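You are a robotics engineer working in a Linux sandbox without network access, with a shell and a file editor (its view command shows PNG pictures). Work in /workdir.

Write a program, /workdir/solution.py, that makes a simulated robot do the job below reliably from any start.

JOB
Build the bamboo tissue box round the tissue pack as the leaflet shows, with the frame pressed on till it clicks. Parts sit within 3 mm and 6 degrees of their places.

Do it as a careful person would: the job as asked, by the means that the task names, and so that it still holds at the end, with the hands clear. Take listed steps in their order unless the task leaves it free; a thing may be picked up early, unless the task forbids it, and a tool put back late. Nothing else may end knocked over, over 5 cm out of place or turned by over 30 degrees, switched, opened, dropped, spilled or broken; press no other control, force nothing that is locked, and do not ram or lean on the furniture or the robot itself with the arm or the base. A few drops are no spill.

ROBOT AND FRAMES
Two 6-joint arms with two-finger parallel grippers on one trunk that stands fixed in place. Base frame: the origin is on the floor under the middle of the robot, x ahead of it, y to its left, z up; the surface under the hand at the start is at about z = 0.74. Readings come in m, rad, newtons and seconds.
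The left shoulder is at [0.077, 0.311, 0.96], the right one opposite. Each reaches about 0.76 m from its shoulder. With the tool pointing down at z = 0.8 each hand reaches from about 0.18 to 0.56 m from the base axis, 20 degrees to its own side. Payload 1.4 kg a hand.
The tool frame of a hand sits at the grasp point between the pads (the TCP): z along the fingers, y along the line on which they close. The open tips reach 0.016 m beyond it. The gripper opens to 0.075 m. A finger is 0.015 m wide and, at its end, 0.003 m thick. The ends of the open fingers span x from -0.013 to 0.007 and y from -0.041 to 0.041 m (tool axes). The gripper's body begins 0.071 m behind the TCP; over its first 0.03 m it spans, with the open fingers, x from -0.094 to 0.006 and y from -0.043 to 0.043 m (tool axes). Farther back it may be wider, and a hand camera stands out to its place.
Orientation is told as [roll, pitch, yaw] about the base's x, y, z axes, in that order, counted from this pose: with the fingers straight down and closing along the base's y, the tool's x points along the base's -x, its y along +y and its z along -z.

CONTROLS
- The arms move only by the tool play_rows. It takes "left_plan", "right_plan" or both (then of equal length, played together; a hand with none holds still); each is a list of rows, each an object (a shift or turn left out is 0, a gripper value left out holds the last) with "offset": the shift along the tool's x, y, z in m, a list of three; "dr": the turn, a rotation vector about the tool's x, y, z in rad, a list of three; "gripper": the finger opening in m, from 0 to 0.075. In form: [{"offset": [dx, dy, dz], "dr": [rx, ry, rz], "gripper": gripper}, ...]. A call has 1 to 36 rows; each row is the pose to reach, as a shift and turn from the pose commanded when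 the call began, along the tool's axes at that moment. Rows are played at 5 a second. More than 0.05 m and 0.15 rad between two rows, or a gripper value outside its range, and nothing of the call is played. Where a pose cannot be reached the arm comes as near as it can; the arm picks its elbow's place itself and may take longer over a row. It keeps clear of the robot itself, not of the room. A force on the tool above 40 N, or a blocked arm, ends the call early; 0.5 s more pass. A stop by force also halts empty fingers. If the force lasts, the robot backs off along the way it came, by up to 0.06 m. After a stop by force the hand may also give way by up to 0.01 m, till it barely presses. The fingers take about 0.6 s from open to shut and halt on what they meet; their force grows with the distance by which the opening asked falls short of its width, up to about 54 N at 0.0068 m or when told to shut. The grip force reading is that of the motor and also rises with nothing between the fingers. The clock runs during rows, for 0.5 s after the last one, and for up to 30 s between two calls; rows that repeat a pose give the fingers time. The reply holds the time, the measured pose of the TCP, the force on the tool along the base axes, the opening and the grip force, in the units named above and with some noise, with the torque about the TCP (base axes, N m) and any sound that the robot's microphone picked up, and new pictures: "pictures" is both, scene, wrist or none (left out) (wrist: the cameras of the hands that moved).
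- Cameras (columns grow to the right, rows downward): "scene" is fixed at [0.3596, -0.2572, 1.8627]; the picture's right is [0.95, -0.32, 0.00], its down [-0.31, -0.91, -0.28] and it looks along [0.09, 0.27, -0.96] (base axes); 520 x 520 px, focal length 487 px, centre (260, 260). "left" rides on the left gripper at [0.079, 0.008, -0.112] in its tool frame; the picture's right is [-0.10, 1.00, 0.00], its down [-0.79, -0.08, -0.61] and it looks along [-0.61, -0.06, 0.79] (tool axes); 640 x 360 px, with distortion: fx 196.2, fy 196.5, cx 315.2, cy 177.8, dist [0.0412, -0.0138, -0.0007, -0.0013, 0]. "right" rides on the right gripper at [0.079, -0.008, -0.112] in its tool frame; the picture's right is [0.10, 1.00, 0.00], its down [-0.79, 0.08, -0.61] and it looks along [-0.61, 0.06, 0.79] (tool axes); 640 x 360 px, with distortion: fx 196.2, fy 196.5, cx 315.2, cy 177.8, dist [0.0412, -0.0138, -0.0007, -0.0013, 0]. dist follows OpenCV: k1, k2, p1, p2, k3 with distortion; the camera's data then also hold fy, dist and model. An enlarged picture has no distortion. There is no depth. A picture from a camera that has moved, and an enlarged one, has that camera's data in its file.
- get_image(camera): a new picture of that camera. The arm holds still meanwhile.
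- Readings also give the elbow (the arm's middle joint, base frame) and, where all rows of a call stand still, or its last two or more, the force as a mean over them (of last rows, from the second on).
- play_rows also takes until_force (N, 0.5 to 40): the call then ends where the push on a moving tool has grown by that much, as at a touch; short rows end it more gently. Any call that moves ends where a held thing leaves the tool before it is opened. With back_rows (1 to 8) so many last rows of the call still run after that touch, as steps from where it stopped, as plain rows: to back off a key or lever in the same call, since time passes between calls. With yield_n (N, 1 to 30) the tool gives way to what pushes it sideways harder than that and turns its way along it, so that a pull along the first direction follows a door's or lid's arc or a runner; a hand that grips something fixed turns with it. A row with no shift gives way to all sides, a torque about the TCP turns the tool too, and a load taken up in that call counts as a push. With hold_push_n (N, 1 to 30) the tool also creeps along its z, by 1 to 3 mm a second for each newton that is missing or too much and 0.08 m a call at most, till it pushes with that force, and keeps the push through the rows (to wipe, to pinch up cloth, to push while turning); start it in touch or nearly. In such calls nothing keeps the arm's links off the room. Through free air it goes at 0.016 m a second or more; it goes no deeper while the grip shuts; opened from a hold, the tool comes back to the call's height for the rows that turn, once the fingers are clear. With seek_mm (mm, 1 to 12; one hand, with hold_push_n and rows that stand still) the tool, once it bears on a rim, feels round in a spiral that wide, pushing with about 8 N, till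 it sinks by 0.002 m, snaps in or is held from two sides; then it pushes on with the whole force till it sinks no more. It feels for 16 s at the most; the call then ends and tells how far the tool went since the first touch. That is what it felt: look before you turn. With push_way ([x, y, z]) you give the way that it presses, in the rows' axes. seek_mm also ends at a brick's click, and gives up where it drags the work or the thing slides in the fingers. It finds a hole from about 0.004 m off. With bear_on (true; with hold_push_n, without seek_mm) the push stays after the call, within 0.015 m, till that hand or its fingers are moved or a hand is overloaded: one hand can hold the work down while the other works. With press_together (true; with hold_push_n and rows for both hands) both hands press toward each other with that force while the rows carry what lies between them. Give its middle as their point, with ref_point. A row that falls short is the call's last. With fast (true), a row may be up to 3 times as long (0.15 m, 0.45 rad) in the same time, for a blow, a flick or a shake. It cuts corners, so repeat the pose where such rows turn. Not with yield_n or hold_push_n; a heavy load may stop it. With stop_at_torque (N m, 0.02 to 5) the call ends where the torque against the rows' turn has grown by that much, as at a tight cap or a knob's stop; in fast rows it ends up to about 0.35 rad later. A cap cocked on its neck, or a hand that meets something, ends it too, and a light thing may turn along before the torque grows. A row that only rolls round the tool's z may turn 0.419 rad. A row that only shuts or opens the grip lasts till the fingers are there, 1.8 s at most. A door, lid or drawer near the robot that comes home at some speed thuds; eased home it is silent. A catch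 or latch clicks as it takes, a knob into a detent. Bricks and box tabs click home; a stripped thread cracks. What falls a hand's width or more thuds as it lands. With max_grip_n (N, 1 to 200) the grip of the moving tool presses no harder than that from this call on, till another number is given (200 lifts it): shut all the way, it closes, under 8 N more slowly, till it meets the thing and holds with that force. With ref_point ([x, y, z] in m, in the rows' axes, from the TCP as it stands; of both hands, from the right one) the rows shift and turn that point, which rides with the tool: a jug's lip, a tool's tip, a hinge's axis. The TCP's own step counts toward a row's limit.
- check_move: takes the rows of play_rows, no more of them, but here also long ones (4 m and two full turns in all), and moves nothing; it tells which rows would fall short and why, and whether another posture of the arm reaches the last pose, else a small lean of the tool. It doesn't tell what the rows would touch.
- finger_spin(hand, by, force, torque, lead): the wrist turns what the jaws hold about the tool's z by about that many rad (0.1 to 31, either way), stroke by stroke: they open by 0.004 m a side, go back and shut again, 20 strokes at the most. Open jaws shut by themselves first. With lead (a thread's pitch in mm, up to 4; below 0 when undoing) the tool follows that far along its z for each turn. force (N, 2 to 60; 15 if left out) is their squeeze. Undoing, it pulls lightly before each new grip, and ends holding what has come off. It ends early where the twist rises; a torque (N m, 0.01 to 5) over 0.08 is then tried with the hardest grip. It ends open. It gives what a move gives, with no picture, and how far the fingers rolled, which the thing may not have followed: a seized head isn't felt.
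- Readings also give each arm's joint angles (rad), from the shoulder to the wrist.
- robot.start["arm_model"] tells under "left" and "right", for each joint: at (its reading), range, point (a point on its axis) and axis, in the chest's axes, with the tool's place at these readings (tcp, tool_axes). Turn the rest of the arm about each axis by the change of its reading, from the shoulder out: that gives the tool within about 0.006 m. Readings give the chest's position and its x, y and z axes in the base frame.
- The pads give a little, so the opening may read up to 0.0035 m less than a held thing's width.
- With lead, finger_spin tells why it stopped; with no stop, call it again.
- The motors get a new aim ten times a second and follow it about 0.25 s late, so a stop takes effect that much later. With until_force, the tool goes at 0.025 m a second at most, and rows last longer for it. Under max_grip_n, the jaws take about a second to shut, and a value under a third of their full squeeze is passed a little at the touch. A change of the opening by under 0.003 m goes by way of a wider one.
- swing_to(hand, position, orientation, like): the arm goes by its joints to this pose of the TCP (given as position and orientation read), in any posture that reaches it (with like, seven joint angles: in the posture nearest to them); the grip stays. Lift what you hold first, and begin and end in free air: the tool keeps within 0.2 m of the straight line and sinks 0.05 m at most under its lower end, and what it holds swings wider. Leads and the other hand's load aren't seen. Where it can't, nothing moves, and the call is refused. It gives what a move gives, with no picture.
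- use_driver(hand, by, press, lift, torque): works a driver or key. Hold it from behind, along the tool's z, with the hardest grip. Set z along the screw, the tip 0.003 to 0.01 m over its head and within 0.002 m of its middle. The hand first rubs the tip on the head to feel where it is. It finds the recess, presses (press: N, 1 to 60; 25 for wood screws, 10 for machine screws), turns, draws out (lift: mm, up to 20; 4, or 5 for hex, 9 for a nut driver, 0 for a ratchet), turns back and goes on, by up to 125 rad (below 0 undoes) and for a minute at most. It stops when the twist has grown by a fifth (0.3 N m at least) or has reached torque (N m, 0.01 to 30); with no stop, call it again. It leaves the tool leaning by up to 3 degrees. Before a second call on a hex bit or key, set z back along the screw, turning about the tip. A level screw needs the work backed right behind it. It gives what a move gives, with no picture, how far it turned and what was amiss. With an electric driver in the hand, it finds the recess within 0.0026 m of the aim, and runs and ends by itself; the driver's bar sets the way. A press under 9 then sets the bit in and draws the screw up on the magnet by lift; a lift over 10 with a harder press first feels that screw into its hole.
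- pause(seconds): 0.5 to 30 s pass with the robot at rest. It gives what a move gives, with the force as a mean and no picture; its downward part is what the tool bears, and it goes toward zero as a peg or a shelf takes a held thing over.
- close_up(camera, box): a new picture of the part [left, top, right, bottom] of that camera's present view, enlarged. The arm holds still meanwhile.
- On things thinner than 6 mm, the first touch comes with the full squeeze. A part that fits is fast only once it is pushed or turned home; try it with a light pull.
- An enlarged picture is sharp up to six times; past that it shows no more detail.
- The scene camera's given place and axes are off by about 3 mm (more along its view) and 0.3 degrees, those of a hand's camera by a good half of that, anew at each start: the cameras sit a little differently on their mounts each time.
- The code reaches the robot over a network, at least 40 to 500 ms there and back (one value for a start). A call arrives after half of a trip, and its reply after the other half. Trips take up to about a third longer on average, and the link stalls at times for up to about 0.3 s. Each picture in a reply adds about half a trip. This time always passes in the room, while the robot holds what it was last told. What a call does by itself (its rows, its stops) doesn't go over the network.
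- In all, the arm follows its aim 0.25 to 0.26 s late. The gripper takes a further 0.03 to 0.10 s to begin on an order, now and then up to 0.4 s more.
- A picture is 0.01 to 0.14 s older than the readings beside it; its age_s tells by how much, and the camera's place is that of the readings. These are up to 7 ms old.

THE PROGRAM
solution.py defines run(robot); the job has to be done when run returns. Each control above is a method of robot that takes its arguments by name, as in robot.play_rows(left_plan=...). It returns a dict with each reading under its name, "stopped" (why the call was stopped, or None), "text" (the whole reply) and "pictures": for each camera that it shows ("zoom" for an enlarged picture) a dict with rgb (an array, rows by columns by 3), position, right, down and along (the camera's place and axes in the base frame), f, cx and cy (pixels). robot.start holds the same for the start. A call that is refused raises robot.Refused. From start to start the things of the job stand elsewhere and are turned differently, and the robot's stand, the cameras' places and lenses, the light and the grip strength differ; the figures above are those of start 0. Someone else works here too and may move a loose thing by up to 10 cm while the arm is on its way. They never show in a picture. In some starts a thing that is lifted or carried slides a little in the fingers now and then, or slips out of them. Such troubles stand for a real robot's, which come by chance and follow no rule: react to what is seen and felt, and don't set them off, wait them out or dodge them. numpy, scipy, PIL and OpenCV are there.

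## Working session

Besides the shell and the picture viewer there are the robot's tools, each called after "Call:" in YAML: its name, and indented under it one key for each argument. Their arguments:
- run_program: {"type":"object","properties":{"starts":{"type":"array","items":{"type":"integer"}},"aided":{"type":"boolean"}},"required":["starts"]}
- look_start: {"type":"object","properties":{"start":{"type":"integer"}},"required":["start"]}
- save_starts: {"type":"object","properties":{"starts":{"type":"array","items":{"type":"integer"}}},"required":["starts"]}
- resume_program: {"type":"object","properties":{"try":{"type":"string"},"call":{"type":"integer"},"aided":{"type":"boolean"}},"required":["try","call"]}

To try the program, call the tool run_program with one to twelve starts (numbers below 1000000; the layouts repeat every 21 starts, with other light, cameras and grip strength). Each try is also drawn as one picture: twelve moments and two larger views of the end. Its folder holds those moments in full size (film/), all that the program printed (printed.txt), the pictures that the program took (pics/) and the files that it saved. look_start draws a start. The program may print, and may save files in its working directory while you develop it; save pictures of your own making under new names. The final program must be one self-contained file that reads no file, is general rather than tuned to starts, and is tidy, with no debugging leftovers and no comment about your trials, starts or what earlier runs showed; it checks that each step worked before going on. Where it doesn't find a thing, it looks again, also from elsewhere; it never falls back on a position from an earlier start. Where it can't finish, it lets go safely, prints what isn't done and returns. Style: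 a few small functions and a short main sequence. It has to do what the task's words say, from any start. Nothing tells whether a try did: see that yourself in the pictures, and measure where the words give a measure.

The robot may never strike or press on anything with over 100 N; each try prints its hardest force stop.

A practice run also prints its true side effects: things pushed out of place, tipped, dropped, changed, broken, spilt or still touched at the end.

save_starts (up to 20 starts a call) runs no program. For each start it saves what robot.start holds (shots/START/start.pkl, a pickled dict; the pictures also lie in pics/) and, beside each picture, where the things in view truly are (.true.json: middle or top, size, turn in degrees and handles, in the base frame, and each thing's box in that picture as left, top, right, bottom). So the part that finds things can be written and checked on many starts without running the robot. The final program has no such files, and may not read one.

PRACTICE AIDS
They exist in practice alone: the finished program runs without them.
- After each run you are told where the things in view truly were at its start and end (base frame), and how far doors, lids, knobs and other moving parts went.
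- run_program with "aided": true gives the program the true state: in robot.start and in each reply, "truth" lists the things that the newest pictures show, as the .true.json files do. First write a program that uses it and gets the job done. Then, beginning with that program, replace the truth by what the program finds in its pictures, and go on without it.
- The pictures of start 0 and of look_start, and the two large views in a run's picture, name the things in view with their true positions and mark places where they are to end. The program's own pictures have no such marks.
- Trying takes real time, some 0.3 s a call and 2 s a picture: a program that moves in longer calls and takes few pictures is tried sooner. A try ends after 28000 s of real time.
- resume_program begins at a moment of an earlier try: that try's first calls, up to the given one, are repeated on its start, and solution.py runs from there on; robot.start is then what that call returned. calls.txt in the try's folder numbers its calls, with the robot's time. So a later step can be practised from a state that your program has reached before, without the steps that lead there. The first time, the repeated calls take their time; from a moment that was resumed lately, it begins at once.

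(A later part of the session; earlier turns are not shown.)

```bash
cd /workdir && cat src/g_steps.py src/h_build.py dev/e7.py dev/dbg.py
```

```text
# ---------------------------------------------------------------- handling one part

SQUEEZE = {"pack": 20}
NOTHING = np.zeros((0, 3))

# For each seat, in mm: its depth, how far a try pushes past its rim, and the play along and across the part.
Seat = namedtuple("Seat", "depth probe along across")
SEATS = {"pack": Seat(6, 7, 9, 1.5), "post": Seat(10, 7, 1.1, 1.1), "plate": Seat(0, 2, 9, 9), "short": Seat(75, 5.5, 2, 0.6),
         "long": Seat(75, 5.5, 2, 0.6), "frame": Seat(8, 5, 1.5, 1.5), "lid": Seat(6, 6, 2, 2)}


def entry_height(kind, base):
    """How far above its place a part is clear of all that guides it."""
    return 0.0 if base is None else 0.014 if base.kind == "rack" else SEATS[kind].depth / 1000


def above(arm, tool, height):
    return arm.within_reach(shifted(tool, Z * height), 0.01)


def must_see(arm, *bodies, **options):
    if not arm.look(*bodies, **options):
        raise Trouble(f"the {bodies[0].kind} is not where it was")


def approach(arm, body, hold, gap):
    """Brings the hand down to a pose on a part, looking at it from high up and again from near."""
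    arm.travel(arm.way_up(body.pose @ hold, NOTHING)[-1], gap=gap)
    must_see(arm, body.base or body, least=400)
    way = arm.way_up(body.pose @ hold, NOTHING)
    arm.follow(way[:1:-1] or way[-1:], pace=0.02, rest=1)
    arm.note_lag()
    must_see(arm, body)
    goal = body.pose @ hold
    arm.steer(above(arm, goal, 0.024))
    if arm.steer(goal, until_force=12):
        raise Trouble(f"the fingers met something above the {body.kind}")
    print("   at", mm(gap_between(arm.tool, goal)))  # DEBUG


def grip(arm, body, grasp):
    approach(arm, body, grasp.tool, grasp.gap)
    arm.set_gap(0.0, max_grip_n=SQUEEZE.get(body.kind, 200))
    if not max(0.0005, grasp.width - 0.006) < arm.gap < grasp.width + 0.004:
        raise Trouble(f"the fingers did not close on the {body.kind}")
    slip = gap_between(inv(arm.tool) @ body.pose @ grasp.tool, np.eye(4)) * (1, 0, 1, 0, 1, 0)
    arm.load, arm.grasp = body, grasp
    arm.grip = arm.first_grip = nudged(np.eye(4), slip) @ inv(grasp.tool)


def pick(body, move):
    arm, lift = move.arm, entry_height(body.kind, body.base) + 0.008
    grip(arm, body, move.grasp)
    body.base = None
    arm.line(shifted(arm.true(arm.command), Z * lift), pace=0.005)
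    arm.look(body)


def release(arm):
    arm.load = None
    arm.set_gap(arm.grasp.gap)
    arm.line(above(arm, arm.tool, 0.03), pace=0.01)


def set_down(arm, place):
    body = arm.load
    arm.travel(above(arm, place @ inv(arm.grip), 0.015))
    arm.look(body)
    arm.steer(shifted(place, -Z * 0.002) @ inv(arm.grip), until_force=8)
    release(arm)
    body.pose = flat(*body.pose[:2, 3], TABLE, yaw_of(body.pose))
    must_see(arm, body, loose={body: (0.003, 0.003, 0, 0, 0, 0.04)})


class Search:
    """Guesses at how far a seat lies off the aim (along, across, turned), weighed by the tries that missed it."""

    def __init__(self, kind):
        half, seat = np.vstack(SHAPES[kind].corners).max(axis=0), SEATS[kind]
        rows = [(1000 / seat.along * np.array([1, 0, s * half[1]]), 1000 / seat.across * np.array([0, 1, s * half[0]])) for s in (-1, 1)]
        self.play = np.vstack(rows)
        self.guesses = np.random.default_rng(0).standard_t(3, (800, 3)) * (0.0005, 0.0005, 0.005)
        self.guesses[0], self.weights = 0, np.ones(800)

    def fits(self, offset):
        return np.abs((self.guesses - offset) @ self.play.T).max(axis=1) < 1

    def best(self):
        if (self.weights == 1).all():
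            return np.zeros(3)
        return max(self.guesses, key=lambda guess: self.weights @ self.fits(guess) - norm(guess[:2]) * 1000)

    def missed(self, offset):
        self.weights *= np.where(self.fits(offset), 0.15, 0.99)


def lower_in(arm, base, place):
    """Tries about a seat till the part in hand sinks into it."""
    body, search = arm.load, Search(arm.load.kind)
    entry = entry_height(body.kind, base)
    foot = np.vstack(body.shape.corners) * (1, 1, 0)

    def goal(height, offset=(0, 0, 0)):
        return base.pose @ place @ flat(offset[0], offset[1], height, offset[2]) @ inv(arm.grip)

    def sinks(height, offset, **options):
        arm.steer(goal(height, offset), **options)
        top = apply(inv(base.pose @ place) @ body.pose, foot)[:, 2].max()
        print("   down", round(height * 1000), "top", round(top * 1000, 1), "off", mm(np.r_[offset[:2], 0, 0, 0, offset[2]])[[0, 1, 5]], mm(gap_between(inv(base.pose @ place) @ body.pose, np.eye(4))), arm.force)  # DEBUG
        return top < max(height, 0) + 0.003

    arm.travel(above(arm, goal(entry), 0.025))
    must_see(arm, base, body)
    for attempt in range(12):
        arm.steer(goal(entry + 0.005))
        arm.note_lag()
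        if attempt % 3 == 0:
            must_see(arm, base, body)
        offset = search.best()
        arm.steer(goal(entry + 0.002, offset))
        tried = gap_between(inv(base.pose @ place) @ body.pose, np.eye(4))[[0, 1, 5]]
        print("   tried", mm(np.r_[tried[:2], 0, 0, 0, tried[2]])[[0, 1, 5]], "grip", mm(gap_between(arm.grip, inv(arm.grasp.tool))))  # DEBUG
        if sinks(entry - SEATS[body.kind].probe / 1000, offset) and (sinks(-0.002, offset, until_force=15) or body.kind == "frame"):
            return
        search.missed(tried)
        arm.steer(goal(entry + 0.005, offset))
        if arm.adrift:
            arm.settle(arm.command)
    raise Trouble(f"the {body.kind} does not go in")


def seat(arm, at, base):
    body, place = arm.load, inv(base.pose) @ at
    lower_in(arm, base, place)
    release(arm)
    body.pose, body.base = base.pose @ place, base
    ok = arm.look(base, body, loose={body: (0.002, 0.002, 0.002, 0.02, 0.02, 0.04)})
    print("SEATED", body.kind, ok, mm(gap_between(inv(base.pose) @ body.pose, place)))  # DEBUG
    body.pose = base.pose @ place


def drag(body, pull):
    arm = pull.arm
    hold = inv(body.pose) @ pull.tool
    approach(arm, body, hold, 0.0)
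    end = shifted(body.pose @ hold, pull.stroke)
    arm.steer(end, until_force=20)
    arm.line(above(arm, arm.tool, 0.03), pace=0.01)
    body.pose = shifted(body.pose, pull.stroke * (1 - 0.014 / norm(pull.stroke)))
    must_see(arm, body, loose={body: (0.012, 0.012, 0, 0, 0, 0.2)}, least=480)


# ---------------------------------------------------------------- the leaflet's steps

# For each kind of part, in the leaflet's order: its places on the board, each with the poses that fill it.
PLACES = {
    "pack": [[flat(0, 0, 0.016, k * math.pi) for k in (0, 1)]],
    "post": [[flat(x / 1000, y / 1000, 0.016, k * math.pi / 2)] for k, (x, y) in enumerate(CORNERS)],
    "plate": [[flat(0, 0, 0.066, k * math.pi) for k in (0, 1)]],
    "short": [[flat(x, 0, 0.016, k * math.pi / 2) for k in (1, 3)] for x in (-0.064, 0.064)],
    "long": [[flat(0, y, 0.016, k * math.pi) for k in (0, 1)] for y in (-0.049, 0.049)],
    "frame": [[flat(0, 0, 0.091, k * math.pi) for k in (0, 1)]],
    "lid": [[flat(0, 0, 0.097, k * math.pi) for k in (0, 1)]],
}
EASY = 0.7


class Builder:
    def __init__(self, robot):
        self.bench = Bench(robot)
        self.arms = [Arm(robot, self.bench, hand) for hand in SIDE]
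        self.planner = Planner(self.bench, self.arms)

    @property
    def board(self):
        return self.bench.all("board")[0]

    def use(self, arm):
        for other in self.arms:
            if other is not arm:
                other.park()
        return arm

    def take_stock(self):
        self.use(None)
        missing = self.bench.survey([arm.load for arm in self.arms])
        if missing:
            raise Trouble("not found: " + ", ".join(missing))

    def calibrate(self):
        for arm in self.arms:
            self.use(arm).calibrate()

    def put_aside(self, move):
        body = move.arm.load
        if body.kind in HOLDERS:
            seat(move.arm, move.place, self.bench.all(HOLDERS[body.kind])[0])
        else:
            set_down(move.arm, move.place)

    def fetch(self, body, places):
        """Gets a part into a hand, held so that it can go to one of the places."""
        for _ in range(12):
            held = [Move(arm, arm.grasp, None, 0.0) for arm in self.arms if arm.load is body] or None
            move = self.planner.carry(body, places(), held)
            if move and held:
                return move
            staged = None if move and move.cost < EASY else self.planner.stage(body, places(), 0.5 * move.cost if move else 2 * EASY, held)
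            print("PLAN", body.kind, *[m and (m.arm.hand, round(m.cost, 2), m.grasp.tool[:3, 3] * 1000, round(math.acos(min(1, -m.grasp.tool[2, 2])), 2)) for m in (move, staged)])  # DEBUG
            if staged or move:
                self.use((staged or move).arm)
                if not held:
                    pick(body, staged or move)
                if staged:
                    self.put_aside(staged)
                continue
            pull = None if held or body.base else self.planner.pull(body)
            if pull is None:
                break
            print("PULL", pull.arm.hand, pull.stroke * 1000, round(math.acos(min(1, -pull.tool[2, 2])), 2))  # DEBUG
            self.use(pull.arm)
            drag(body, pull)
        raise Trouble(f"the {body.kind} is out of reach")

    def lay_board(self):
        sites = [flat(0.3, 0, TABLE, math.pi / 4 + k * math.pi / 2) for k in range(4)]
        self.put_aside(self.fetch(self.board, lambda: sites))

    def open_places(self, kind):
        filled = [inv(self.board.pose) @ body.pose for body in self.bench.all(kind) if body.base is self.board]
        return [self.board.pose @ at for place in PLACES[kind] for at in place
                if all(norm(at[:3, 3] - other[:3, 3]) > 0.02 for other in filled)]

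    def fit(self, kind):
        """Fits all parts of a kind, the easiest first."""
        while self.open_places(kind):
            parts = [arm.load for arm in self.arms if arm.load] or [body for body in self.bench.all(kind) if body.base is not self.board]
            moves = [self.planner.carry(body, self.open_places(kind)) for body in parts]
            body = min(zip(parts, moves), key=lambda pair: pair[1].cost if pair[1] else math.inf)[0]
            print("=====", kind)  # DEBUG
            move = self.fetch(body, lambda: self.open_places(kind))
            seat(self.use(move.arm), move.place, self.board)

    def attempt(self, step, *arguments):
        """Does a step; after trouble it takes stock and tries again."""
        for tries_left in range(5, -1, -1):
            try:
                return step(*arguments)
            except Trouble as trouble:
                print("TROUBLE", trouble)  # DEBUG
                if not tries_left:
                    raise
                for arm in self.arms:
                    if not arm.load and not arm.parked and arm.grasp:
                        arm.set_gap(max(arm.gap, arm.grasp.gap))
                self.take_stock()

def run(robot):
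    B=Builder(robot); B.take_stock(); B.calibrate(); B.attempt(B.lay_board); board=B.board
    for kind in PLACES:
        B.attempt(B.fit,kind)
        if kind=='frame':
            b=B.bench.all('frame')[0]; arm=B.use(B.arms[1]); arm.set_gap(0)
            for x,y in ((0,.0495),(0,-.0495)):
                C=[on_tips(apply(b.pose,(x,y,.012)),tool_at((0,0,0),yaw_of(b.pose)+k*math.pi/2)) for k in range(4)]
                T=max(C,key=lambda t:arm.room(shifted(t,Z*.02))); arm.travel(above(arm,T,.015)); arm.look(board); arm.steer(shifted(T,Z*.008))
                for d in (0,.003,.006,.009,.012,.015,.018,.021):
                    s=arm.line(shifted(T,-Z*d),pace=.002,rest=2); print('   press',d,s,mm(gap_between(arm.tool,T)),arm.force,arm.heard)
                    if s or arm.force[2]>28: break
                arm.line(shifted(T,Z*.02)); p=b.pose.copy()
                ok = arm.look(board, b, loose={b: (0.002, 0.002, 0.002, 0.02, 0.02, 0.04)}); print('FRAME',mm(gap_between(inv(board.pose)@b.pose,flat(0,0,.089,round((yaw_of(b.pose)-yaw_of(board.pose))/math.pi)*math.pi))))
    B.use(None)

import pickle, time, builtins, traceback
from PIL import Image
np.set_printoptions(precision=2,suppress=True,linewidth=200)
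OUT=open('out.txt','w'); NLOOK=[0]; DUMP=True; T0=time.time()
def print(*a): builtins.print(*a,file=OUT,flush=True)
def drawfit(fit,s=1.5):
    im=cv2.resize(fit.view.rgb,None,fx=s,fy=s,interpolation=cv2.INTER_CUBIC)
    if len(fit.rest)==0: return im
    for p in fit.pixels(fit.amount*0): cv2.circle(im,tuple(((p+.5)*s-.5).round().astype(int)),0,(255,255,0),-1)
    for p,f in zip(fit.pixels(fit.amount),fit.found):
        cv2.circle(im,tuple((((p+.5)*s-.5)*16).round().astype(int)),14,(0,0,255) if f>.5 else (255,0,0),-1,cv2.LINE_AA,4)
    return im
def mm(t): return np.r_[t[:3]*1000,np.degrees(t[3:])].round(1)
def record(arm,fit,focus):
    NLOOK[0]+=1; Image.fromarray(drawfit(fit)).save(f'look{NLOOK[0]:03d}.jpg',quality=88)
    if DUMP: pickle.dump(dict(rgb=fit.view.rgb,f=fit.view.f,centre=fit.view.centre,camera=fit.view.camera,bodies=[(b.kind,fit.pose_of(b),b is arm.load,b.base.kind if b.base else None) for b in fit.bodies],gap=arm.gap,tool=arm.tool,hand=arm.hand),open(f'look{NLOOK[0]:03d}.pkl','wb'))
    T=arm.tool; back=inv(fit.motions()[0])
    s=f'  look{NLOOK[0]:03d} {arm.hand[0]} tool {mm(gap_between(back@T,T))}'
    for b in focus: s+=f' | {b.kind} {fit.support(b):.2f}/{fit.seen(b):.0f} {mm(gap_between((np.eye(4) if b is arm.load else back)@fit.pose_of(b),b.pose))}'
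    if arm.load and getattr(arm.robot,'truth',None):
        c=[t for t in arm.robot.truth if KIND.get(t['name'])==arm.load.kind]
        if c:
            pts=np.vstack(arm.load.shape.corners); mid=(pts.min(0)*(arm.load.kind=='post')+pts.max(0))/2*Z
            t=min(c,key=lambda t:norm(np.array(t['centre'])-arm.load.pose[:3,3]-mid))
            s+=f" || inhand true {(apply(inv(back@T),np.array(t['centre']))*1000).round(1)} est {(apply(inv(T)@fit.pose_of(arm.load),mid)*1000).round(1)} tilt {t['tilt']}"
    print(s)
KIND={'floor board':'board','grooved post':'post','short panel':'short','long panel':'long','tissue pack':'pack','press plate':'plate','slotted lid':'lid','box frame':'frame','post stand':'stand','panel rack':'rack'}
class Rec:
    def __init__(s, robot): s.r=robot; s.start=robot.start; s.Refused=robot.Refused; s.n=0; s.truth=None
    def __getattr__(s, name):
        def f(**k):
            s.n+=1; r=getattr(s.r,name)(**k)
            if 'truth' in r: s.truth=r['truth']
            if name=='get_image': Image.fromarray(r['pictures']['scene']['rgb']).save(f'scene{s.n}.png') if 'scene' in r['pictures'] else 0; pickle.dump(r['pictures'],open(f'scene{s.n}.pkl','wb'))
            if name=='pause' and 'heard' in r['text']: print(r['text'])
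            if name in('play_rows','swing_to'):
                h=k.get('hand') or ('left' if 'left_plan' in k else 'right')
                ex=[l for l in r['text'].split('\n') if not l.startswith(('left_','right_','time','chest','left joints','right joints'))]
                print(f"    #{s.n} t{r['time']} {name[:5]} {h[0]} n{len(k.get(h+'_plan',[]))}",{a:b for a,b in k.items() if a not in('left_plan','right_plan','hand','position','orientation')} or '',r[h+'_position'],'F',r[h+'_force'],'gap',r[h+'_finger_gap'],r[h+'_gripper_force'],ex or '')
            return r
        return f
_run=run
def run(robot):
    try: _run(Rec(robot))
    except BaseException: print(traceback.format_exc()); builtins.print(traceback.format_exc()[-600:])
    print('real',round(time.time()-T0),'cpu',round(time.process_time()))
```

View /workdir/start0/pics/000_scene.png

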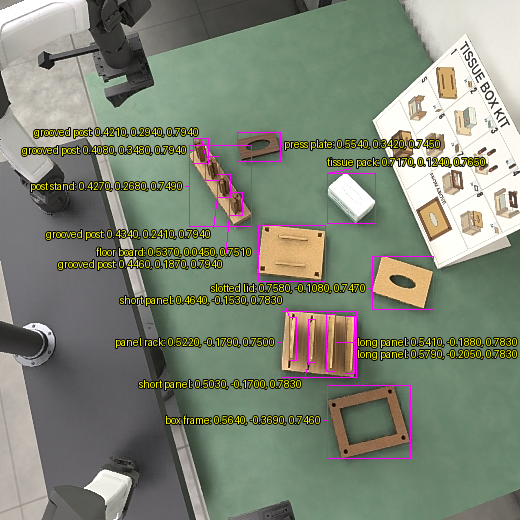

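```bash
cd /workdir && ls; ls runs | tail -30; ls shots; cat dev/lib.py dev/t_plan.py dev/t_surv.py dev/t_site.py dev/t_lean.py dev/replay.py dev/show.sh util.py
```

```text
__pycache__
build.sh
dev
pics
runs
shots
solution.py
src
start0
util.py
003_start10
004_start10
005_start10
005_start3
005_start7
006_start10
006_start6
006_start9
007_start8
008_start0
008_start6
008_start9
009_start1
009_start7
009_start9
010_start14
010_start18
010_start6
011_start14
012_start14
012_start18
012_start6
013_start11
013_start14
014_start6
015_start1
015_start11
015_start17
015_start18
015_start6
0
1
10
11
12
13
14
15
16
17
18
19
2
3
4
5
6
7
8
9
import sys,json,pickle,glob,time,os
sys.path[:0]=['/workdir']
from util import *
for _f in sorted(glob.glob('/workdir/src/[a-y]_*.py')): exec(compile(open(_f).read(),_f,'exec'))
np.set_printoptions(precision=3,suppress=True,linewidth=170)
def loadpic(p):
    c=json.load(open(p.replace('.png','.json'))); c={k:(np.array(v) if isinstance(v,list) else v) for k,v in c.items()}
    c['rgb']=np.array(Image.open(p).convert('RGB'))
    if 'dist' in c:
        K=np.array([[c['f'],0,c['cx']-.5],[0,c['fy'],c['cy']-.5],[0,0,1]]);K2=K.copy();K2[1,1]=c['f']
        c['rgb']=cv2.undistort(c['rgb'],K,c['dist'],None,K2)
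    return c
def draw(fit,s=2,prior=False):
    im=cv2.resize(fit.view.rgb,None,fx=s,fy=s,interpolation=cv2.INTER_CUBIC)
    if len(fit.rest)==0: return im
    if prior:
        for p in fit.pixels(fit.amount*0): cv2.circle(im,tuple(((p+.5)*s-.5).round().astype(int)),1,(255,255,0),-1)
    for p,f in zip(fit.pixels(fit.amount),fit.found):
        cv2.circle(im,tuple((((p+.5)*s-.5)*16).round().astype(int)),14,(0,0,255) if f>.5 else (255,0,0),-1,cv2.LINE_AA,4)
    return im
KIND={'floor board':'board','grooved post':'post','short panel':'short','long panel':'long','tissue pack':'pack','press plate':'plate','slotted lid':'lid','box frame':'frame','post stand':'stand','panel rack':'rack'}
def truebodies(th,postyaw=0):
    o=[]
    for t in th:
        if t['name'] not in KIND: continue
        k=KIND[t['name']]; z=t['foot_top_z'][0]+(.01 if k=='post' else 0)
        o.append(Body(k,flat(*t['centre'][:2],z,math.radians(t['yaw']+(postyaw if k=='post' else 0)))))
    return o
def truth(i): return json.load(open(f'/workdir/shots/{i}/pics/000_scene.true.json'))['things']
exec(open('dev/lib.py').read())
class R: start=pickle.load(open('shots/0/start.pkl','rb'))
def setup(i):
    b=Bench(None); T=truebodies(truth(i),180)
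    for k in LOOSE:
        t=[x for x in T if x.kind==k]
        if not t and k=='rack':
            L=[x for x in T if x.kind in('short','long')]; c=np.mean([x.pose[:3,3] for x in L],0); t=[Body('rack',flat(c[0],c[1],TABLE,yaw_of(L[0].pose)))]
        g=as_packed(k,t[0].pose); b.bodies+=g
        for x in g[1:]:
            m=min((y for y in T if y.kind==x.kind),key=lambda y:np.linalg.norm(y.pose[:2,3]-x.pose[:2,3]))
            assert np.linalg.norm(m.pose[:2,3]-x.pose[:2,3])<.003
            x.pose=pose(x.pose[:3,3],m.pose[:3,:3])
    return b,[Arm(R,b,h) for h in SIDE]
def desc(m): 
    if m is None: return 'NONE'
    return f'{m.arm.hand[0].upper()}{m.cost:.2f}'
if __name__=='__main__':
  for i in map(int,sys.argv[1:]):
    t=time.time(); b,arms=setup(i); P=Planner(b,arms); s=f'{i:2d} '
    for k in('board','pack','post','plate','short','long','frame','lid'):
        for x in sorted(b.all(k),key=lambda x:x.pose[0,3]):
            m=next(P.takes(k,x.pose,P.relief(x)),None); s+=f'{k}:{desc(m)} '
            if m is None and not x.base:
                for n in range(6):
                    p=P.pull(x)
                    if p is None: s+='(NOPULL) '; break
                    s+=f'(pull {p.arm.hand[0]} {math.acos(-p.tool[2,2]):.2f} {np.linalg.norm(p.stroke)*1000:.0f}) '; x.pose=shifted(x.pose,p.stroke*(1-.008/np.linalg.norm(p.stroke)))
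                    if next(P.takes(k,x.pose,P.relief(x)),None): break
            b.bodies.remove(x)
    print(s,f'{time.time()-t:.0f}s',flush=True)
exec(open('dev/lib.py').read())
class Fake:
    def __init__(s,i): s.p=loadpic(f'shots/{i}/pics/000_scene.png')
    def get_image(s,camera): return {'pictures':{'scene':s.p}}
    def close_up(s,camera,box): return {'pictures':{'zoom':s.p}}
import io,contextlib
for i in map(int,sys.argv[1:]):
    t=time.time(); b=Bench(Fake(i)); o=io.StringIO()
    with contextlib.redirect_stdout(o): m=b.survey()
    T=truebodies(truth(i)); e=''
    for x in b.bodies:
        c=[t_ for t_ in T if t_.kind==x.kind]
        if not c: continue
        d=min(np.linalg.norm(x.pose[:2,3]-t_.pose[:2,3]) for t_ in c)
        if d>.013: e+=f' {x.kind}:{d*1000:.0f}'
    print(i,'missing',m,'off',e,f'{time.time()-t:.0f}s',[l[7:] for l in o.getvalue().split('\n') if l.startswith('search')])
__name__='x'
exec(open('dev/t_plan.py').read())
grid=sorted(itertools.product(np.arange(.29,.42,.01),np.arange(-.14,.141,.01)),key=lambda p:math.hypot(p[0]-.3,p[1]))
for i in range(20):
    b,arms=setup(i); board=b.all('board')[0]; s=f'{i} '
    for m in (.01,.02,.03,.045):
        r=Relief(b.without(board)); r.wide=grown(r.wide,m)
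        p=next(((round(float(x),2),round(float(y),2),k) for x,y in grid for k in (45,135) if free_spot('board',flat(x,y,TABLE,math.radians(k)),r)),None); s+=f' {p}'
    near=sorted(b.without(board),key=lambda x:norm(x.points()[:,:2]-(.3,0),axis=1).min())[0]
    print(s,near.kind,near.pose[:2,3],'board',board.pose[:2,3])
__name__='x'
exec(open('dev/t_plan.py').read())
for i in range(20):
    b,arms=setup(i); P=Planner(b,arms)
    for k in('board','pack','post','plate','short'):
        for x in b.all(k): b.bodies.remove(x)
    L=sorted(b.all('long'),key=lambda x:x.pose[0,3]); b.bodies.remove(L[0]); x=L[1]; s=f'{i:2d} {x.pose[:2,3]} {math.degrees(yaw_of(x.pose)):.0f} '
    for lean in (0,.06,.09,.12):
        ms=[next(P.takes('long',x.pose@pose((0,0,.007),rot(X*sg*lean))@pose((0,0,-.007)),P.relief(x)),None) for sg in(-1,1)]
        ms=[m for m in ms if m]; m=min(ms,key=lambda m:m.cost) if ms else None
        s+=f' | {desc(m)}'+(f' t{math.acos(min(1,-m.grasp.tool[2,2])):.2f} x{m.grasp.tool[0,3]*1000:.0f}' if m else '')
    print(s)
exec(open('dev/lib.py').read())
def mm(t): return np.r_[t[:3]*1000,np.degrees(t[3:])].round(2)
def loadlook(fn):
    d=pickle.load(open(fn,'rb'))
    v=View(dict(rgb=d['rgb'],f=d['f'],cx=d['centre'][0]+.5,cy=d['centre'][1]+.5),d['camera'])
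    B=[Body(k,p,shape=SHAPES.get(k,SHAPES['post'])) for k,p,h,b in d['bodies'] if k not in('finger','palm')]
    meta=[x for x in d['bodies'] if x[0] not in('finger','palm')]
    for b,m in zip(B,meta):
        b.base=next((x for x in B if x.kind==m[3]),None)
    held=[b for b,m in zip(B,meta) if m[2]]
    return d,v,B,held,gripper(d['tool'],d['gap'])
#!/bin/bash
# usage: show.sh dir [from-pattern]
sed -n "/${2:-^PLAN}/,\$p" $1/out.txt | sed -e 's/"stopped in row \([0-9]*\) ([a-z ]*): the force on the tool changed[^"]*"/STOP\1/' -e 's/  */ /g' | cut -c1-${3:-260}
from PIL import Image
import numpy as np
def mont(l,n,name,scale=1):
    l=[Image.fromarray(i) if isinstance(i,np.ndarray) else (Image.open(i) if isinstance(i,str) else i) for i in l]
    w=max(i.size[0] for i in l);h=max(i.size[1] for i in l)
    m=Image.new('RGB',(w*n,h*((len(l)+n-1)//n)))
    for k,i in enumerate(l): m.paste(i,((k%n)*w,(k//n)*h))
    if scale!=1: m=m.resize((int(m.size[0]*scale),int(m.size[1]*scale)),Image.LANCZOS)
    m.save(name)
```

```bash
cd /workdir && for s in 6 17 18 1; do echo "#### $s"; grep -E "=====|down|SEATED|heard|TROUBLE|PULL|PLAN|stopped" runs/015_start$s/out.txt | sed 's/  */ /g' | cut -c1-130 | awk '/^ down/{printf "%s/%s ",$2,$4;next}{print}' | head -75; done
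```

```text
#### 6
PLAN board ('left', 0.0, array([ 0. , 33. , 32.4]), 0.0) None
 #64 t164.4 play_ l n5 {'until_force': 8} [0.2785, 0.0301, 0.7743] F [1.7, -0.6, 2.5] gap 0.0051 58.3 ["stopped in row 5 (left han
===== pack
PLAN pack None ('right', 1.22, array([-24.32, 0. , 36.36]), 0.95)
PLAN pack ('right', 0.0, array([ 0. , 0. , 37.6]), 0.0) None
-1/-1.4 -2/-1.7 SEATED pack True [-0.9 -0.2 -1.2 -0. -0.5 0.1]
===== post
PLAN post ('left', 0.0, array([ 0. , 0. , 63.6]), 0.0) None
3/4.4 -2/0.1 SEATED post True [-0.2 -0. 0.5 -0.7 0.2 -0. ]
===== post
PLAN post ('left', 0.0, array([ 0. , 0. , 63.6]), 0.0) None
3/3.6 -2/-0.5 SEATED post True [ 0.9 -0.6 -1. -0.3 -0.4 0.6]
===== post
PLAN post ('left', 0.0, array([ 0. , 0. , 63.6]), 0.0) None
3/3.9 -2/-0.7 SEATED post True [ 0.7 -0.3 -0.7 -0. -0.2 -0.1]
===== post
PLAN post ('left', 0.0, array([ 0. , 0. , 63.6]), 0.0) None
3/6.5 3/4.1 -2/1.2 SEATED post True [ 0. 0.1 -0.3 0.3 -0.1 0.1]
===== plate
PLAN plate ('left', 0.16, array([-3.5, 0. , 18.4]), 0.4) None
-2/-0.0 -2/-0.0 SEATED plate True [-0.6 0. -0.1 0. -0. -0.2]
===== short
PLAN short ('right', 0.0, array([ 0. , 0. , 76.6]), 0.0) None
69/68.9 -2/-0.3 SEATED short True [-0.5 1. 0.7 -0.3 -0.2 -0.2]
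===== short
PLAN short ('right', 0.0, array([ 0. , 0. , 76.6]), 0.0) None
69/68.6 -2/-0.4 SEATED short True [-0.1 0.9 0.3 -0.2 -0. 0. ]
===== long
PLAN long ('right', 0.0, array([ 0. , 0. , 76.6]), 0.0) None
69/69.8 -2/0.0 SEATED long True [-0.1 -0.2 0.2 0.1 -0.1 -0.1]
===== long
PLAN long ('right', 0.0, array([ 0. , 0. , 76.6]), 0.0) None
69/71.1 -2/0.0 SEATED long True [-0.2 -0.7 -0.4 -0. 0. 0. ]
===== frame
PLAN frame ('right', 0.0, array([ 0. , 49.5, 17.1]), 0.0) None
3/3.0  #370 t687.2 play_ r n2 {'until_force': 15} [0.2667, 0.0463, 0.8507] F [-0.4, 0.6, 3.2] gap 0.0202 58.1 ['heard: snap']
-2/-0.7 SEATED frame True [ 0.2 1.2 0.5 -0.2 0.2 0.1]
 press 0 None [-1.1 -0.4 -0.2 0. 0. 0.3] [-0.27 -0.28 0.78] heard: snap
 press 0.003 None [-1.4 -0.5 -0.9 -0.1 -0.2 0.3] [0.76 2.07 6.26] heard: snap
 press 0.006 None [-0.5 -1.3 -1.5 -0.2 -0.4 0.3] [-0.06 2.98 11.88] heard: snap
 press 0.009 None [-0.9 -1.3 -2.3 -0.4 -0.6 0.3] [-0.86 1.04 14.45] heard: snap
 press 0.012 None [-0.8 -1.3 -3. -0.4 -0.9 0.4] [-1.96 2.26 20.73] heard: snap
 press 0.015 None [-1. -2.2 -3.8 -0.4 -0.9 0.4] [-2.87 1.68 23.45] heard: snap
 press 0.018 None [-1.3 -2.9 -5.2 -0.6 -1. 0.2] [-4.59 -0.29 26.75] heard: snap
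 press 0.021 None [-1.6 -3.6 -6.7 -1.1 -1.1 0.2] [-4.55 -0.33 27.64] heard: snap
 press 0 None [-1.2 -0.2 0. -0.4 -0. 0.1] [-0.2 0.19 0.85] heard: snap
 press 0.003 None [-1.3 -0.1 -0.6 -0.5 -0.2 0. ] [1. 2.56 7.69] heard: snap
 press 0.006 None [-1.2 -0.6 -1.5 -0.6 -0.6 -0. ] [-0.26 2.51 12.96] heard: snap
 press 0.009 None [-1.5 -0.6 -1.8 -0.7 -0.5 -0. ] [-2.12 0.91 15.31] heard: snap
 press 0.012 None [-1. -1.1 -2.9 -0.7 -0.7 -0. ] [-2.95 2.13 22.5 ] heard: snap
 press 0.015 None [-1.8 -1.6 -3.9 -1. -0.9 -0. ] [-3.48 1.33 24.84] heard: snap
 press 0.018 None [-2.4 -2.9 -5.9 -1.4 -0.8 -0. ] [-4.67 0.67 26.88] heard: snap
 press 0.021 None [-2.5 -3.6 -7.5 -1.5 -0.6 -0. ] [-4.65 1.66 27.9 ] heard: snap
===== lid
PLAN lid ('left', np.float64(1.09), array([ -6.46, -30. , 22.53]), 0.8) ('right', 0.5, array([ -5.8 , -30. , 23.12]), 0.7)
 #421 t769.2 play_ r n5 {'until_force': 8} [0.4173, -0.1418, 0.7652] F [1.5, 0.9, 1.6] gap 0.0305 58.5 ["stopped in row 5 (right h
PLAN lid ('right', 0.0, array([ 0. , 30. , 22.6]), 0.0) None
0/0.9 -2/0.6 SEATED lid True [-0.2 0.6 0.9 -0.3 -0. 0.1]
#### 17
PLAN board ('left', 0.58, array([ -5.8 , -33. , 32.92]), 0.7) None
 #64 t187.6 play_ l n5 {'until_force': 8} [0.2787, 0.0303, 0.7772] F [2.5, -0.7, 0.6] gap 0.005 52.7 ["stopped in row 5 (left hand
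===== pack
PLAN pack ('left', 0.04, array([-1.79, 0. , 38.58]), 0.2) None
-1/0.6 -2/-0.4 SEATED pack True [ 0.1 -1.1 -1.3 0. -0.5 -0.4]
===== post
PLAN post ('left', 0.0, array([ 0. , 0. , 63.6]), 0.0) None
3/4.3 -2/0.1 SEATED post True [ 0.4 -0.7 -0.1 -0.2 0.7 0.2]
===== post
PLAN post ('left', 0.0, array([ 0. , 0. , 63.6]), 0.0) None
3/3.3 -2/-1.2 SEATED post True [ 0.8 -0.3 -2.2 0.1 0.6 -0. ]
===== post
PLAN post ('left', 0.0, array([ 0. , 0. , 63.6]), 0.0) None
3/3.9 -2/0.1 SEATED post True [-0.8 0.2 0.3 0.5 0.5 0.2]
===== post
PLAN post ('left', 0.0, array([ 0. , 0. , 63.6]), 0.0) None
3/3.6 -2/1.1 SEATED post True [ 0.9 -0.6 1.7 -0. -0.2 0.3]
===== plate
PLAN plate ('left', 0.49, array([-5.8 , 0. , 17.62]), 0.7) None
-2/-0.1 -2/-0.1 SEATED plate True [ 0.3 3.9 -0. 0.2 0.2 0.3]
===== short
PLAN short ('right', 0.0, array([ 0. , 0. , 76.6]), 0.0) None
69/74.6 69/69.9 -2/0.4 SEATED short True [-0.5 0.8 0.4 -0.4 -0.2 -0.1]
===== short
PLAN short ('right', 0.0, array([ 0. , 0. , 76.6]), 0.0) None
69/70.0 -2/-0.2 SEATED short True [-0.8 0.3 0.9 0.2 0.1 -0.1]
===== long
PLAN long ('right', 0.0, array([ 0. , 0. , 76.6]), 0.0) None
69/71.8 -2/0.6 SEATED long True [-0. 0.1 -0.1 -0.2 0. -0.2]
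===== long
PLAN long ('right', 0.4, array([ 0. , 0. , 76.6]), 0.0) None
69/71.4 -2/0.2 SEATED long True [ 0.1 0.3 -0.2 -0.1 -0. -0.1]
===== frame
PLAN frame ('right', 0.0, array([ 0. , 49.5, 17.1]), 0.0) None
3/3.7  #345 t725.2 play_ r n2 {'until_force': 15} [0.2687, 0.0411, 0.8519] F [1.2, 1.4, 3.3] gap 0.0204 53.5 ['heard: snap']
-2/0.7 SEATED frame True [-0.3 -1.4 1.1 -0.1 -0.2 -0.2]
 press 0 None [ 0.3 0.7 1.8 0.1 -0.2 -0.2] [-0.31 -1.21 0.81] heard: snap
 press 0.003 None [ 0.7 1. -0.4 -0.1 -0. -0.2] [-1.21 -1.57 2.76] heard: snap
 press 0.006 None [ 1.2 0.6 -1.1 -0.2 -0.4 -0.2] [-0.92 -0.73 7. ] heard: snap
 press 0.009 None [ 1.3 0.2 -1.5 -0.2 -0.7 -0.2] [ 0.2 2.88 12.19] heard: snap
 press 0.012 None [ 1.1 0.3 -1.9 -0.4 -0.8 -0.2] [-1.23 0.1 13.78] heard: snap
 press 0.015 None [ 1. -0.1 -2.7 -0.5 -1.1 -0.2] [-1.9 2.57 19.73] heard: snap
 press 0.018 None [ 0.7 -0.8 -3.7 -0.7 -1.2 -0.2] [-3.28 0.92 24.73] heard: snap
 press 0.021 None [ 0.3 -2.1 -5.4 -0.9 -1.3 -0.2] [-3.92 0.53 28.05] heard: snap
 press 0 None [-0. 2.2 2. 0.2 0.1 0. ] [ 0.03 -0.21 1.18] heard: snap
 press 0.003 None [-0.8 2.3 -0.5 0.3 0.2 0. ] [2.5 1.26 6.79] heard: snap
 press 0.006 None [-1. 2.4 -1.1 0.2 0.3 0. ] [ 0.7 -1.45 10.14] heard: snap
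 press 0.009 None [-1. 2.1 -1.6 0.3 0.4 0. ] [ 1.2 -1.95 13.91] heard: snap
 press 0.012 None [-1.2 1.9 -2.4 0.5 0.5 0. ] [ 2.11 -2.4 20.36] heard: snap
 press 0.015 None [-1.7 1.5 -3.3 0.7 0.5 0. ] [ 2.01 -3.46 24.27] heard: snap
 press 0.018 None [-3.1 0.7 -5. 0.6 0.7 0.1] [ 2.08 -4.72 27.22] heard: snap
 press 0.021 None [-3.4 0.5 -7. 0.6 1. -0. ] [ 2.22 -4.52 28.12] heard: snap
===== lid
PLAN lid None None
PULL left [-19.8 19.8 0. ] 0.75
PLAN lid None None
PULL left [-4.66 17.39 0. ] 0.75
PLAN lid None None
PULL left [ 0. 18. 0.] 0.75
PLAN lid None None
PULL left [-4.66 17.39 0. ] 0.75
PLAN lid None None
PULL left [-4.66 17.39 0. ] 0.75
PLAN lid None None
PULL left [ 0. 18. 0.] 0.75
PLAN lid None None
PULL left [-4.66 17.39 0. ] 0.75
PLAN lid None None
PULL left [ 0. 18. 0.] 0.75
PLAN lid None None
PULL left [ 0. 18. 0.] 0.75
PLAN lid None None
PULL left [ 0. 18. 0.] 0.75
PLAN lid None None
PULL left [ 0. 18. 0.] 0.75
#### 18
PLAN board ('left', 0.0, array([ 0. , 33. , 32.4]), 0.0) None
 #64 t168.9 play_ l n5 {'until_force': 8} [0.2735, 0.0161, 0.7786] F [1.3, -0.4, 1.6] gap 0.0051 52.0 ["stopped in row 5 (left han
===== pack
PLAN pack ('left', 0.49, array([-5.8 , 0. , 38.12]), 0.7) None
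-1/0.2 -2/-0.1 SEATED pack True [-0.3 0.2 -0.6 0.1 0. -0.5]
===== post
PLAN post ('left', 0.0, array([ 0. , 0. , 63.6]), 0.0) None
3/4.4 -2/0.5 SEATED post True [-0.3 -0.1 0.4 -0.6 0.3 0.1]
===== post
PLAN post ('left', 0.0, array([ 0. , 0. , 63.6]), 0.0) None
3/3.6 -2/-0.4 SEATED post True [ 0.2 -0.5 0.1 -0.5 -0.2 -0. ]
===== post
PLAN post ('left', 0.0, array([ 0. , 0. , 63.6]), 0.0) None
3/2.1 -2/-0.8 SEATED post True [ 1.2 -0.1 -1.7 -0.1 -0. -0. ]
===== post
PLAN post ('left', 0.0, array([ 0. , 0. , 63.6]), 0.0) None
3/3.3 -2/-1.1 SEATED post True [-0.5 0.6 -0.6 0.1 -0.2 -0.2]
===== plate
PLAN plate ('left', 0.5, array([-4.7, 21. , 18.2]), 0.55) None
TROUBLE the plate is not where it was
===== plate
PLAN plate ('left', 0.3, array([-4.7, 0. , 18.2]), 0.55) None
-2/-0.3 -2/-0.2 SEATED plate True [ 1. 0.2 -0.5 -0.3 0. -0.1]
===== short
PLAN short ('right', 0.0, array([ 0. , 0. , 76.6]), 0.0) None
69/70.5 -2/-0.7 SEATED short True [ 0.7 -0.5 1.1 -0.2 -0. 0. ]
===== short
PLAN short ('right', 0.0, array([ 0. , 0. , 76.6]), 0.0) None
69/68.8 -2/0.7 SEATED short True [ 0.6 -0.9 0.3 0.4 -0.1 0.1]
===== long
PLAN long ('right', 0.16, array([ 3.5, -0. , 77.9]), 0.4) None
69/70.8 -2/0.4 SEATED long True [ 0. 0.3 0. 0.1 -0.1 -0.1]
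===== long
PLAN long None ('right', np.float64(0.64), array([ 3.5 , 0. , 77.32]), 0.4)
8/10.5 -2/0.0 SEATED long True [-0.6 0.7 -2.4 0.2 -0.1 0.1]
PLAN long ('right', 0.0, array([ 0. , 0. , 76.6]), 0.0) None
69/70.7 -2/1.2 SEATED long True [ 0.4 -0.7 -0.2 0.1 0.3 0.1]
===== frame
PLAN frame ('right', 0.04, array([ -1.79, -49.5 , 18.08]), 0.2) None
3/3.4  #379 t745.5 play_ r n2 {'until_force': 15} [0.3357, -0.0218, 0.8533] F [2.4, 3.0, 10.8] gap 0.02 52.3 ['heard: snap']
-2/-0.2 SEATED frame True [ 0.2 0.7 -0.4 -0.4 0.3 -0.2]
 press 0 None [-1.2 -0.2 1.5 0.1 0.1 0. ] [-0.1 -0.72 0.76] heard: snap
 press 0.003 None [-1.5 -0.4 -0.4 0.1 0.1 0.1] [0.5 1.51 4.04] heard: snap
 press 0.006 None [-1.1 -0.7 -1.2 -0.1 -0.3 0.2] [0.75 2.89 8.21] heard: snap
 press 0.009 None [-0.4 -1.3 -2.1 -0.2 -0.4 0.1] [-1.47 -0.02 11.74] heard: snap
 press 0.012 None [-0.7 -1.3 -2.4 -0.2 -0.5 0.1] [-1.23 1.43 14.28] heard: snap
 press 0.015 None [-0.8 -1.6 -2.9 -0.2 -0.6 0.1] [-2.72 2.26 20.24] heard: snap
 press 0.018 None [-1. -1.8 -3.8 -0.3 -0.9 0.1] [-2.82 1.98 23.23] heard: snap
 press 0.021 None [-1.8 -2.8 -5.2 -0.7 -1.1 0.1] [-4.69 -0.35 26.69] heard: snap
 press 0 None [-1.7 0.6 0.7 -0.1 0.4 0.3] [-0.25 -0.2 0.43] heard: snap
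 press 0.003 None [-1.7 0.2 -0.4 0. 0.4 0.2] [2.14 1.49 5.28] heard: snap
 press 0.006 None [-2.2 0.5 -0.9 0.3 0.5 0.3] [2.01 0.68 8.35] heard: snap
 press 0.009 None [-2.5 0.8 -1.7 0.6 0.6 0.2] [ 1.82 -0.56 12.59] heard: snap
 press 0.012 None [-2.9 0.5 -2.3 0.7 0.5 0.2] [ 2.2 -1.22 17.41] heard: snap
 press 0.015 None [-3. 0.6 -3. 0.8 0.5 0.2] [-0.21 -3.92 21.23] heard: snap
 press 0.018 None [-4.2 0.1 -4.1 0.6 0.7 0.2] [ 0.57 -4.5 25.8 ] heard: snap
 press 0.021 None [-5.3 -1. -7.2 0.6 1.1 0.2] [ 1.15 -4.59 27.69] heard: snap
===== lid
PLAN lid None None
PULL left [ 4.66 17.39 0. ] 0.55
 #423 t827.6 play_ l n7 {'until_force': 12} [0.6516, 0.075, 0.776] F [-9.4, 3.4, -4.9] gap 0.0 38.4 ["stopped in row 7 (left hand)
TROUBLE the fingers met something above the lid
 #424 t829.2 play_ l n1 [0.6623, 0.0705, 0.781] F [-5.1, 1.4, -3.2] gap 0.0524 0.1 ['stops so far: 1, the hardest at 40 N', 'stopp
===== lid
PLAN lid None None
PULL left [ 4.66 17.39 0. ] 0.55
PLAN lid None None
PULL left [ 4.66 17.39 0. ] 0.55
PLAN lid None None
PULL left [ 4.66 17.39 0. ] 0.55
PLAN lid None None
PULL left [ 4.66 17.39 0. ] 0.55
PLAN lid None None
PULL left [ 4.66 17.39 0. ] 0.55
PLAN lid None None
#### 1
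PLAN board ('left', 0.55, array([ -5.8 , -33. , 32.92]), 0.7) None
 #64 t194.0 play_ l n5 {'until_force': 8} [0.2793, 0.0169, 0.7753] F [3.8, -0.5, 3.6] gap 0.005 51.2 ["stopped in row 5 (left hand
===== pack
PLAN pack None None
PULL right [-78. 0. 0.] 1.02
PLAN pack None None
PULL right [-56.02 15.01 0. ] 0.6
PLAN pack ('right', 1.12, array([-10.54, -0. , 37.53]), 0.8) ('right', 1.12, array([-10.54, -0. , 37.53]), 0.8)
PLAN pack ('right', 0.0, array([ 0. , 0. , 37.6]), 0.0) None
-1/-0.8 -2/-1.0 SEATED pack True [ 1.1 0.3 -1.3 -0.2 0.5 0.2]
===== post
PLAN post ('left', 0.0, array([ 0. , 0. , 63.6]), 0.0) None
3/3.6 -2/-0.4 SEATED post True [-0.2 -0.4 -0.7 0.3 0.7 0.1]
===== post
PLAN post ('left', 0.0, array([ 0. , 0. , 63.6]), 0.0) None
3/4.4 -2/-0.3 SEATED post True [ 0.4 0.3 -0.5 0.6 0.1 -0.2]
===== post
PLAN post ('left', 0.0, array([ 0. , 0. , 63.6]), 0.0) None
3/3.3 -2/-0.3 SEATED post True [-0.3 -0.1 0.8 0.6 0.4 -0.4]
===== post
PLAN post ('left', 0.0, array([ 0. , 0. , 63.6]), 0.0) None
3/4.1 -2/0.4 SEATED post True [-0.1 -0.9 -0.3 -0.5 0.2 -0. ]
===== plate
PLAN plate ('left', np.float64(1.27), array([-21.46, 0. , 17.03]), 0.8) ('left', 1.02, array([-36.46, 0. , 17.03]), 0.8)
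 #258 t614.5 play_ l n5 {'until_force': 8} [0.3862, 0.3999, 0.7619] F [0.3, 0.0, 2.5] gap 0.055 50.9 ["stopped in row 5 (left hand
PLAN plate ('left', 0.0, array([ 0. , 0. , 17.1]), 0.0) None
TROUBLE the board is not where it was
===== plate
TROUBLE the board is not where it was
===== plate
TROUBLE the board is not where it was
===== plate
TROUBLE the board is not where it was
===== plate
TROUBLE the board is not where it was
===== plate
TROUBLE the board is not where it was
```

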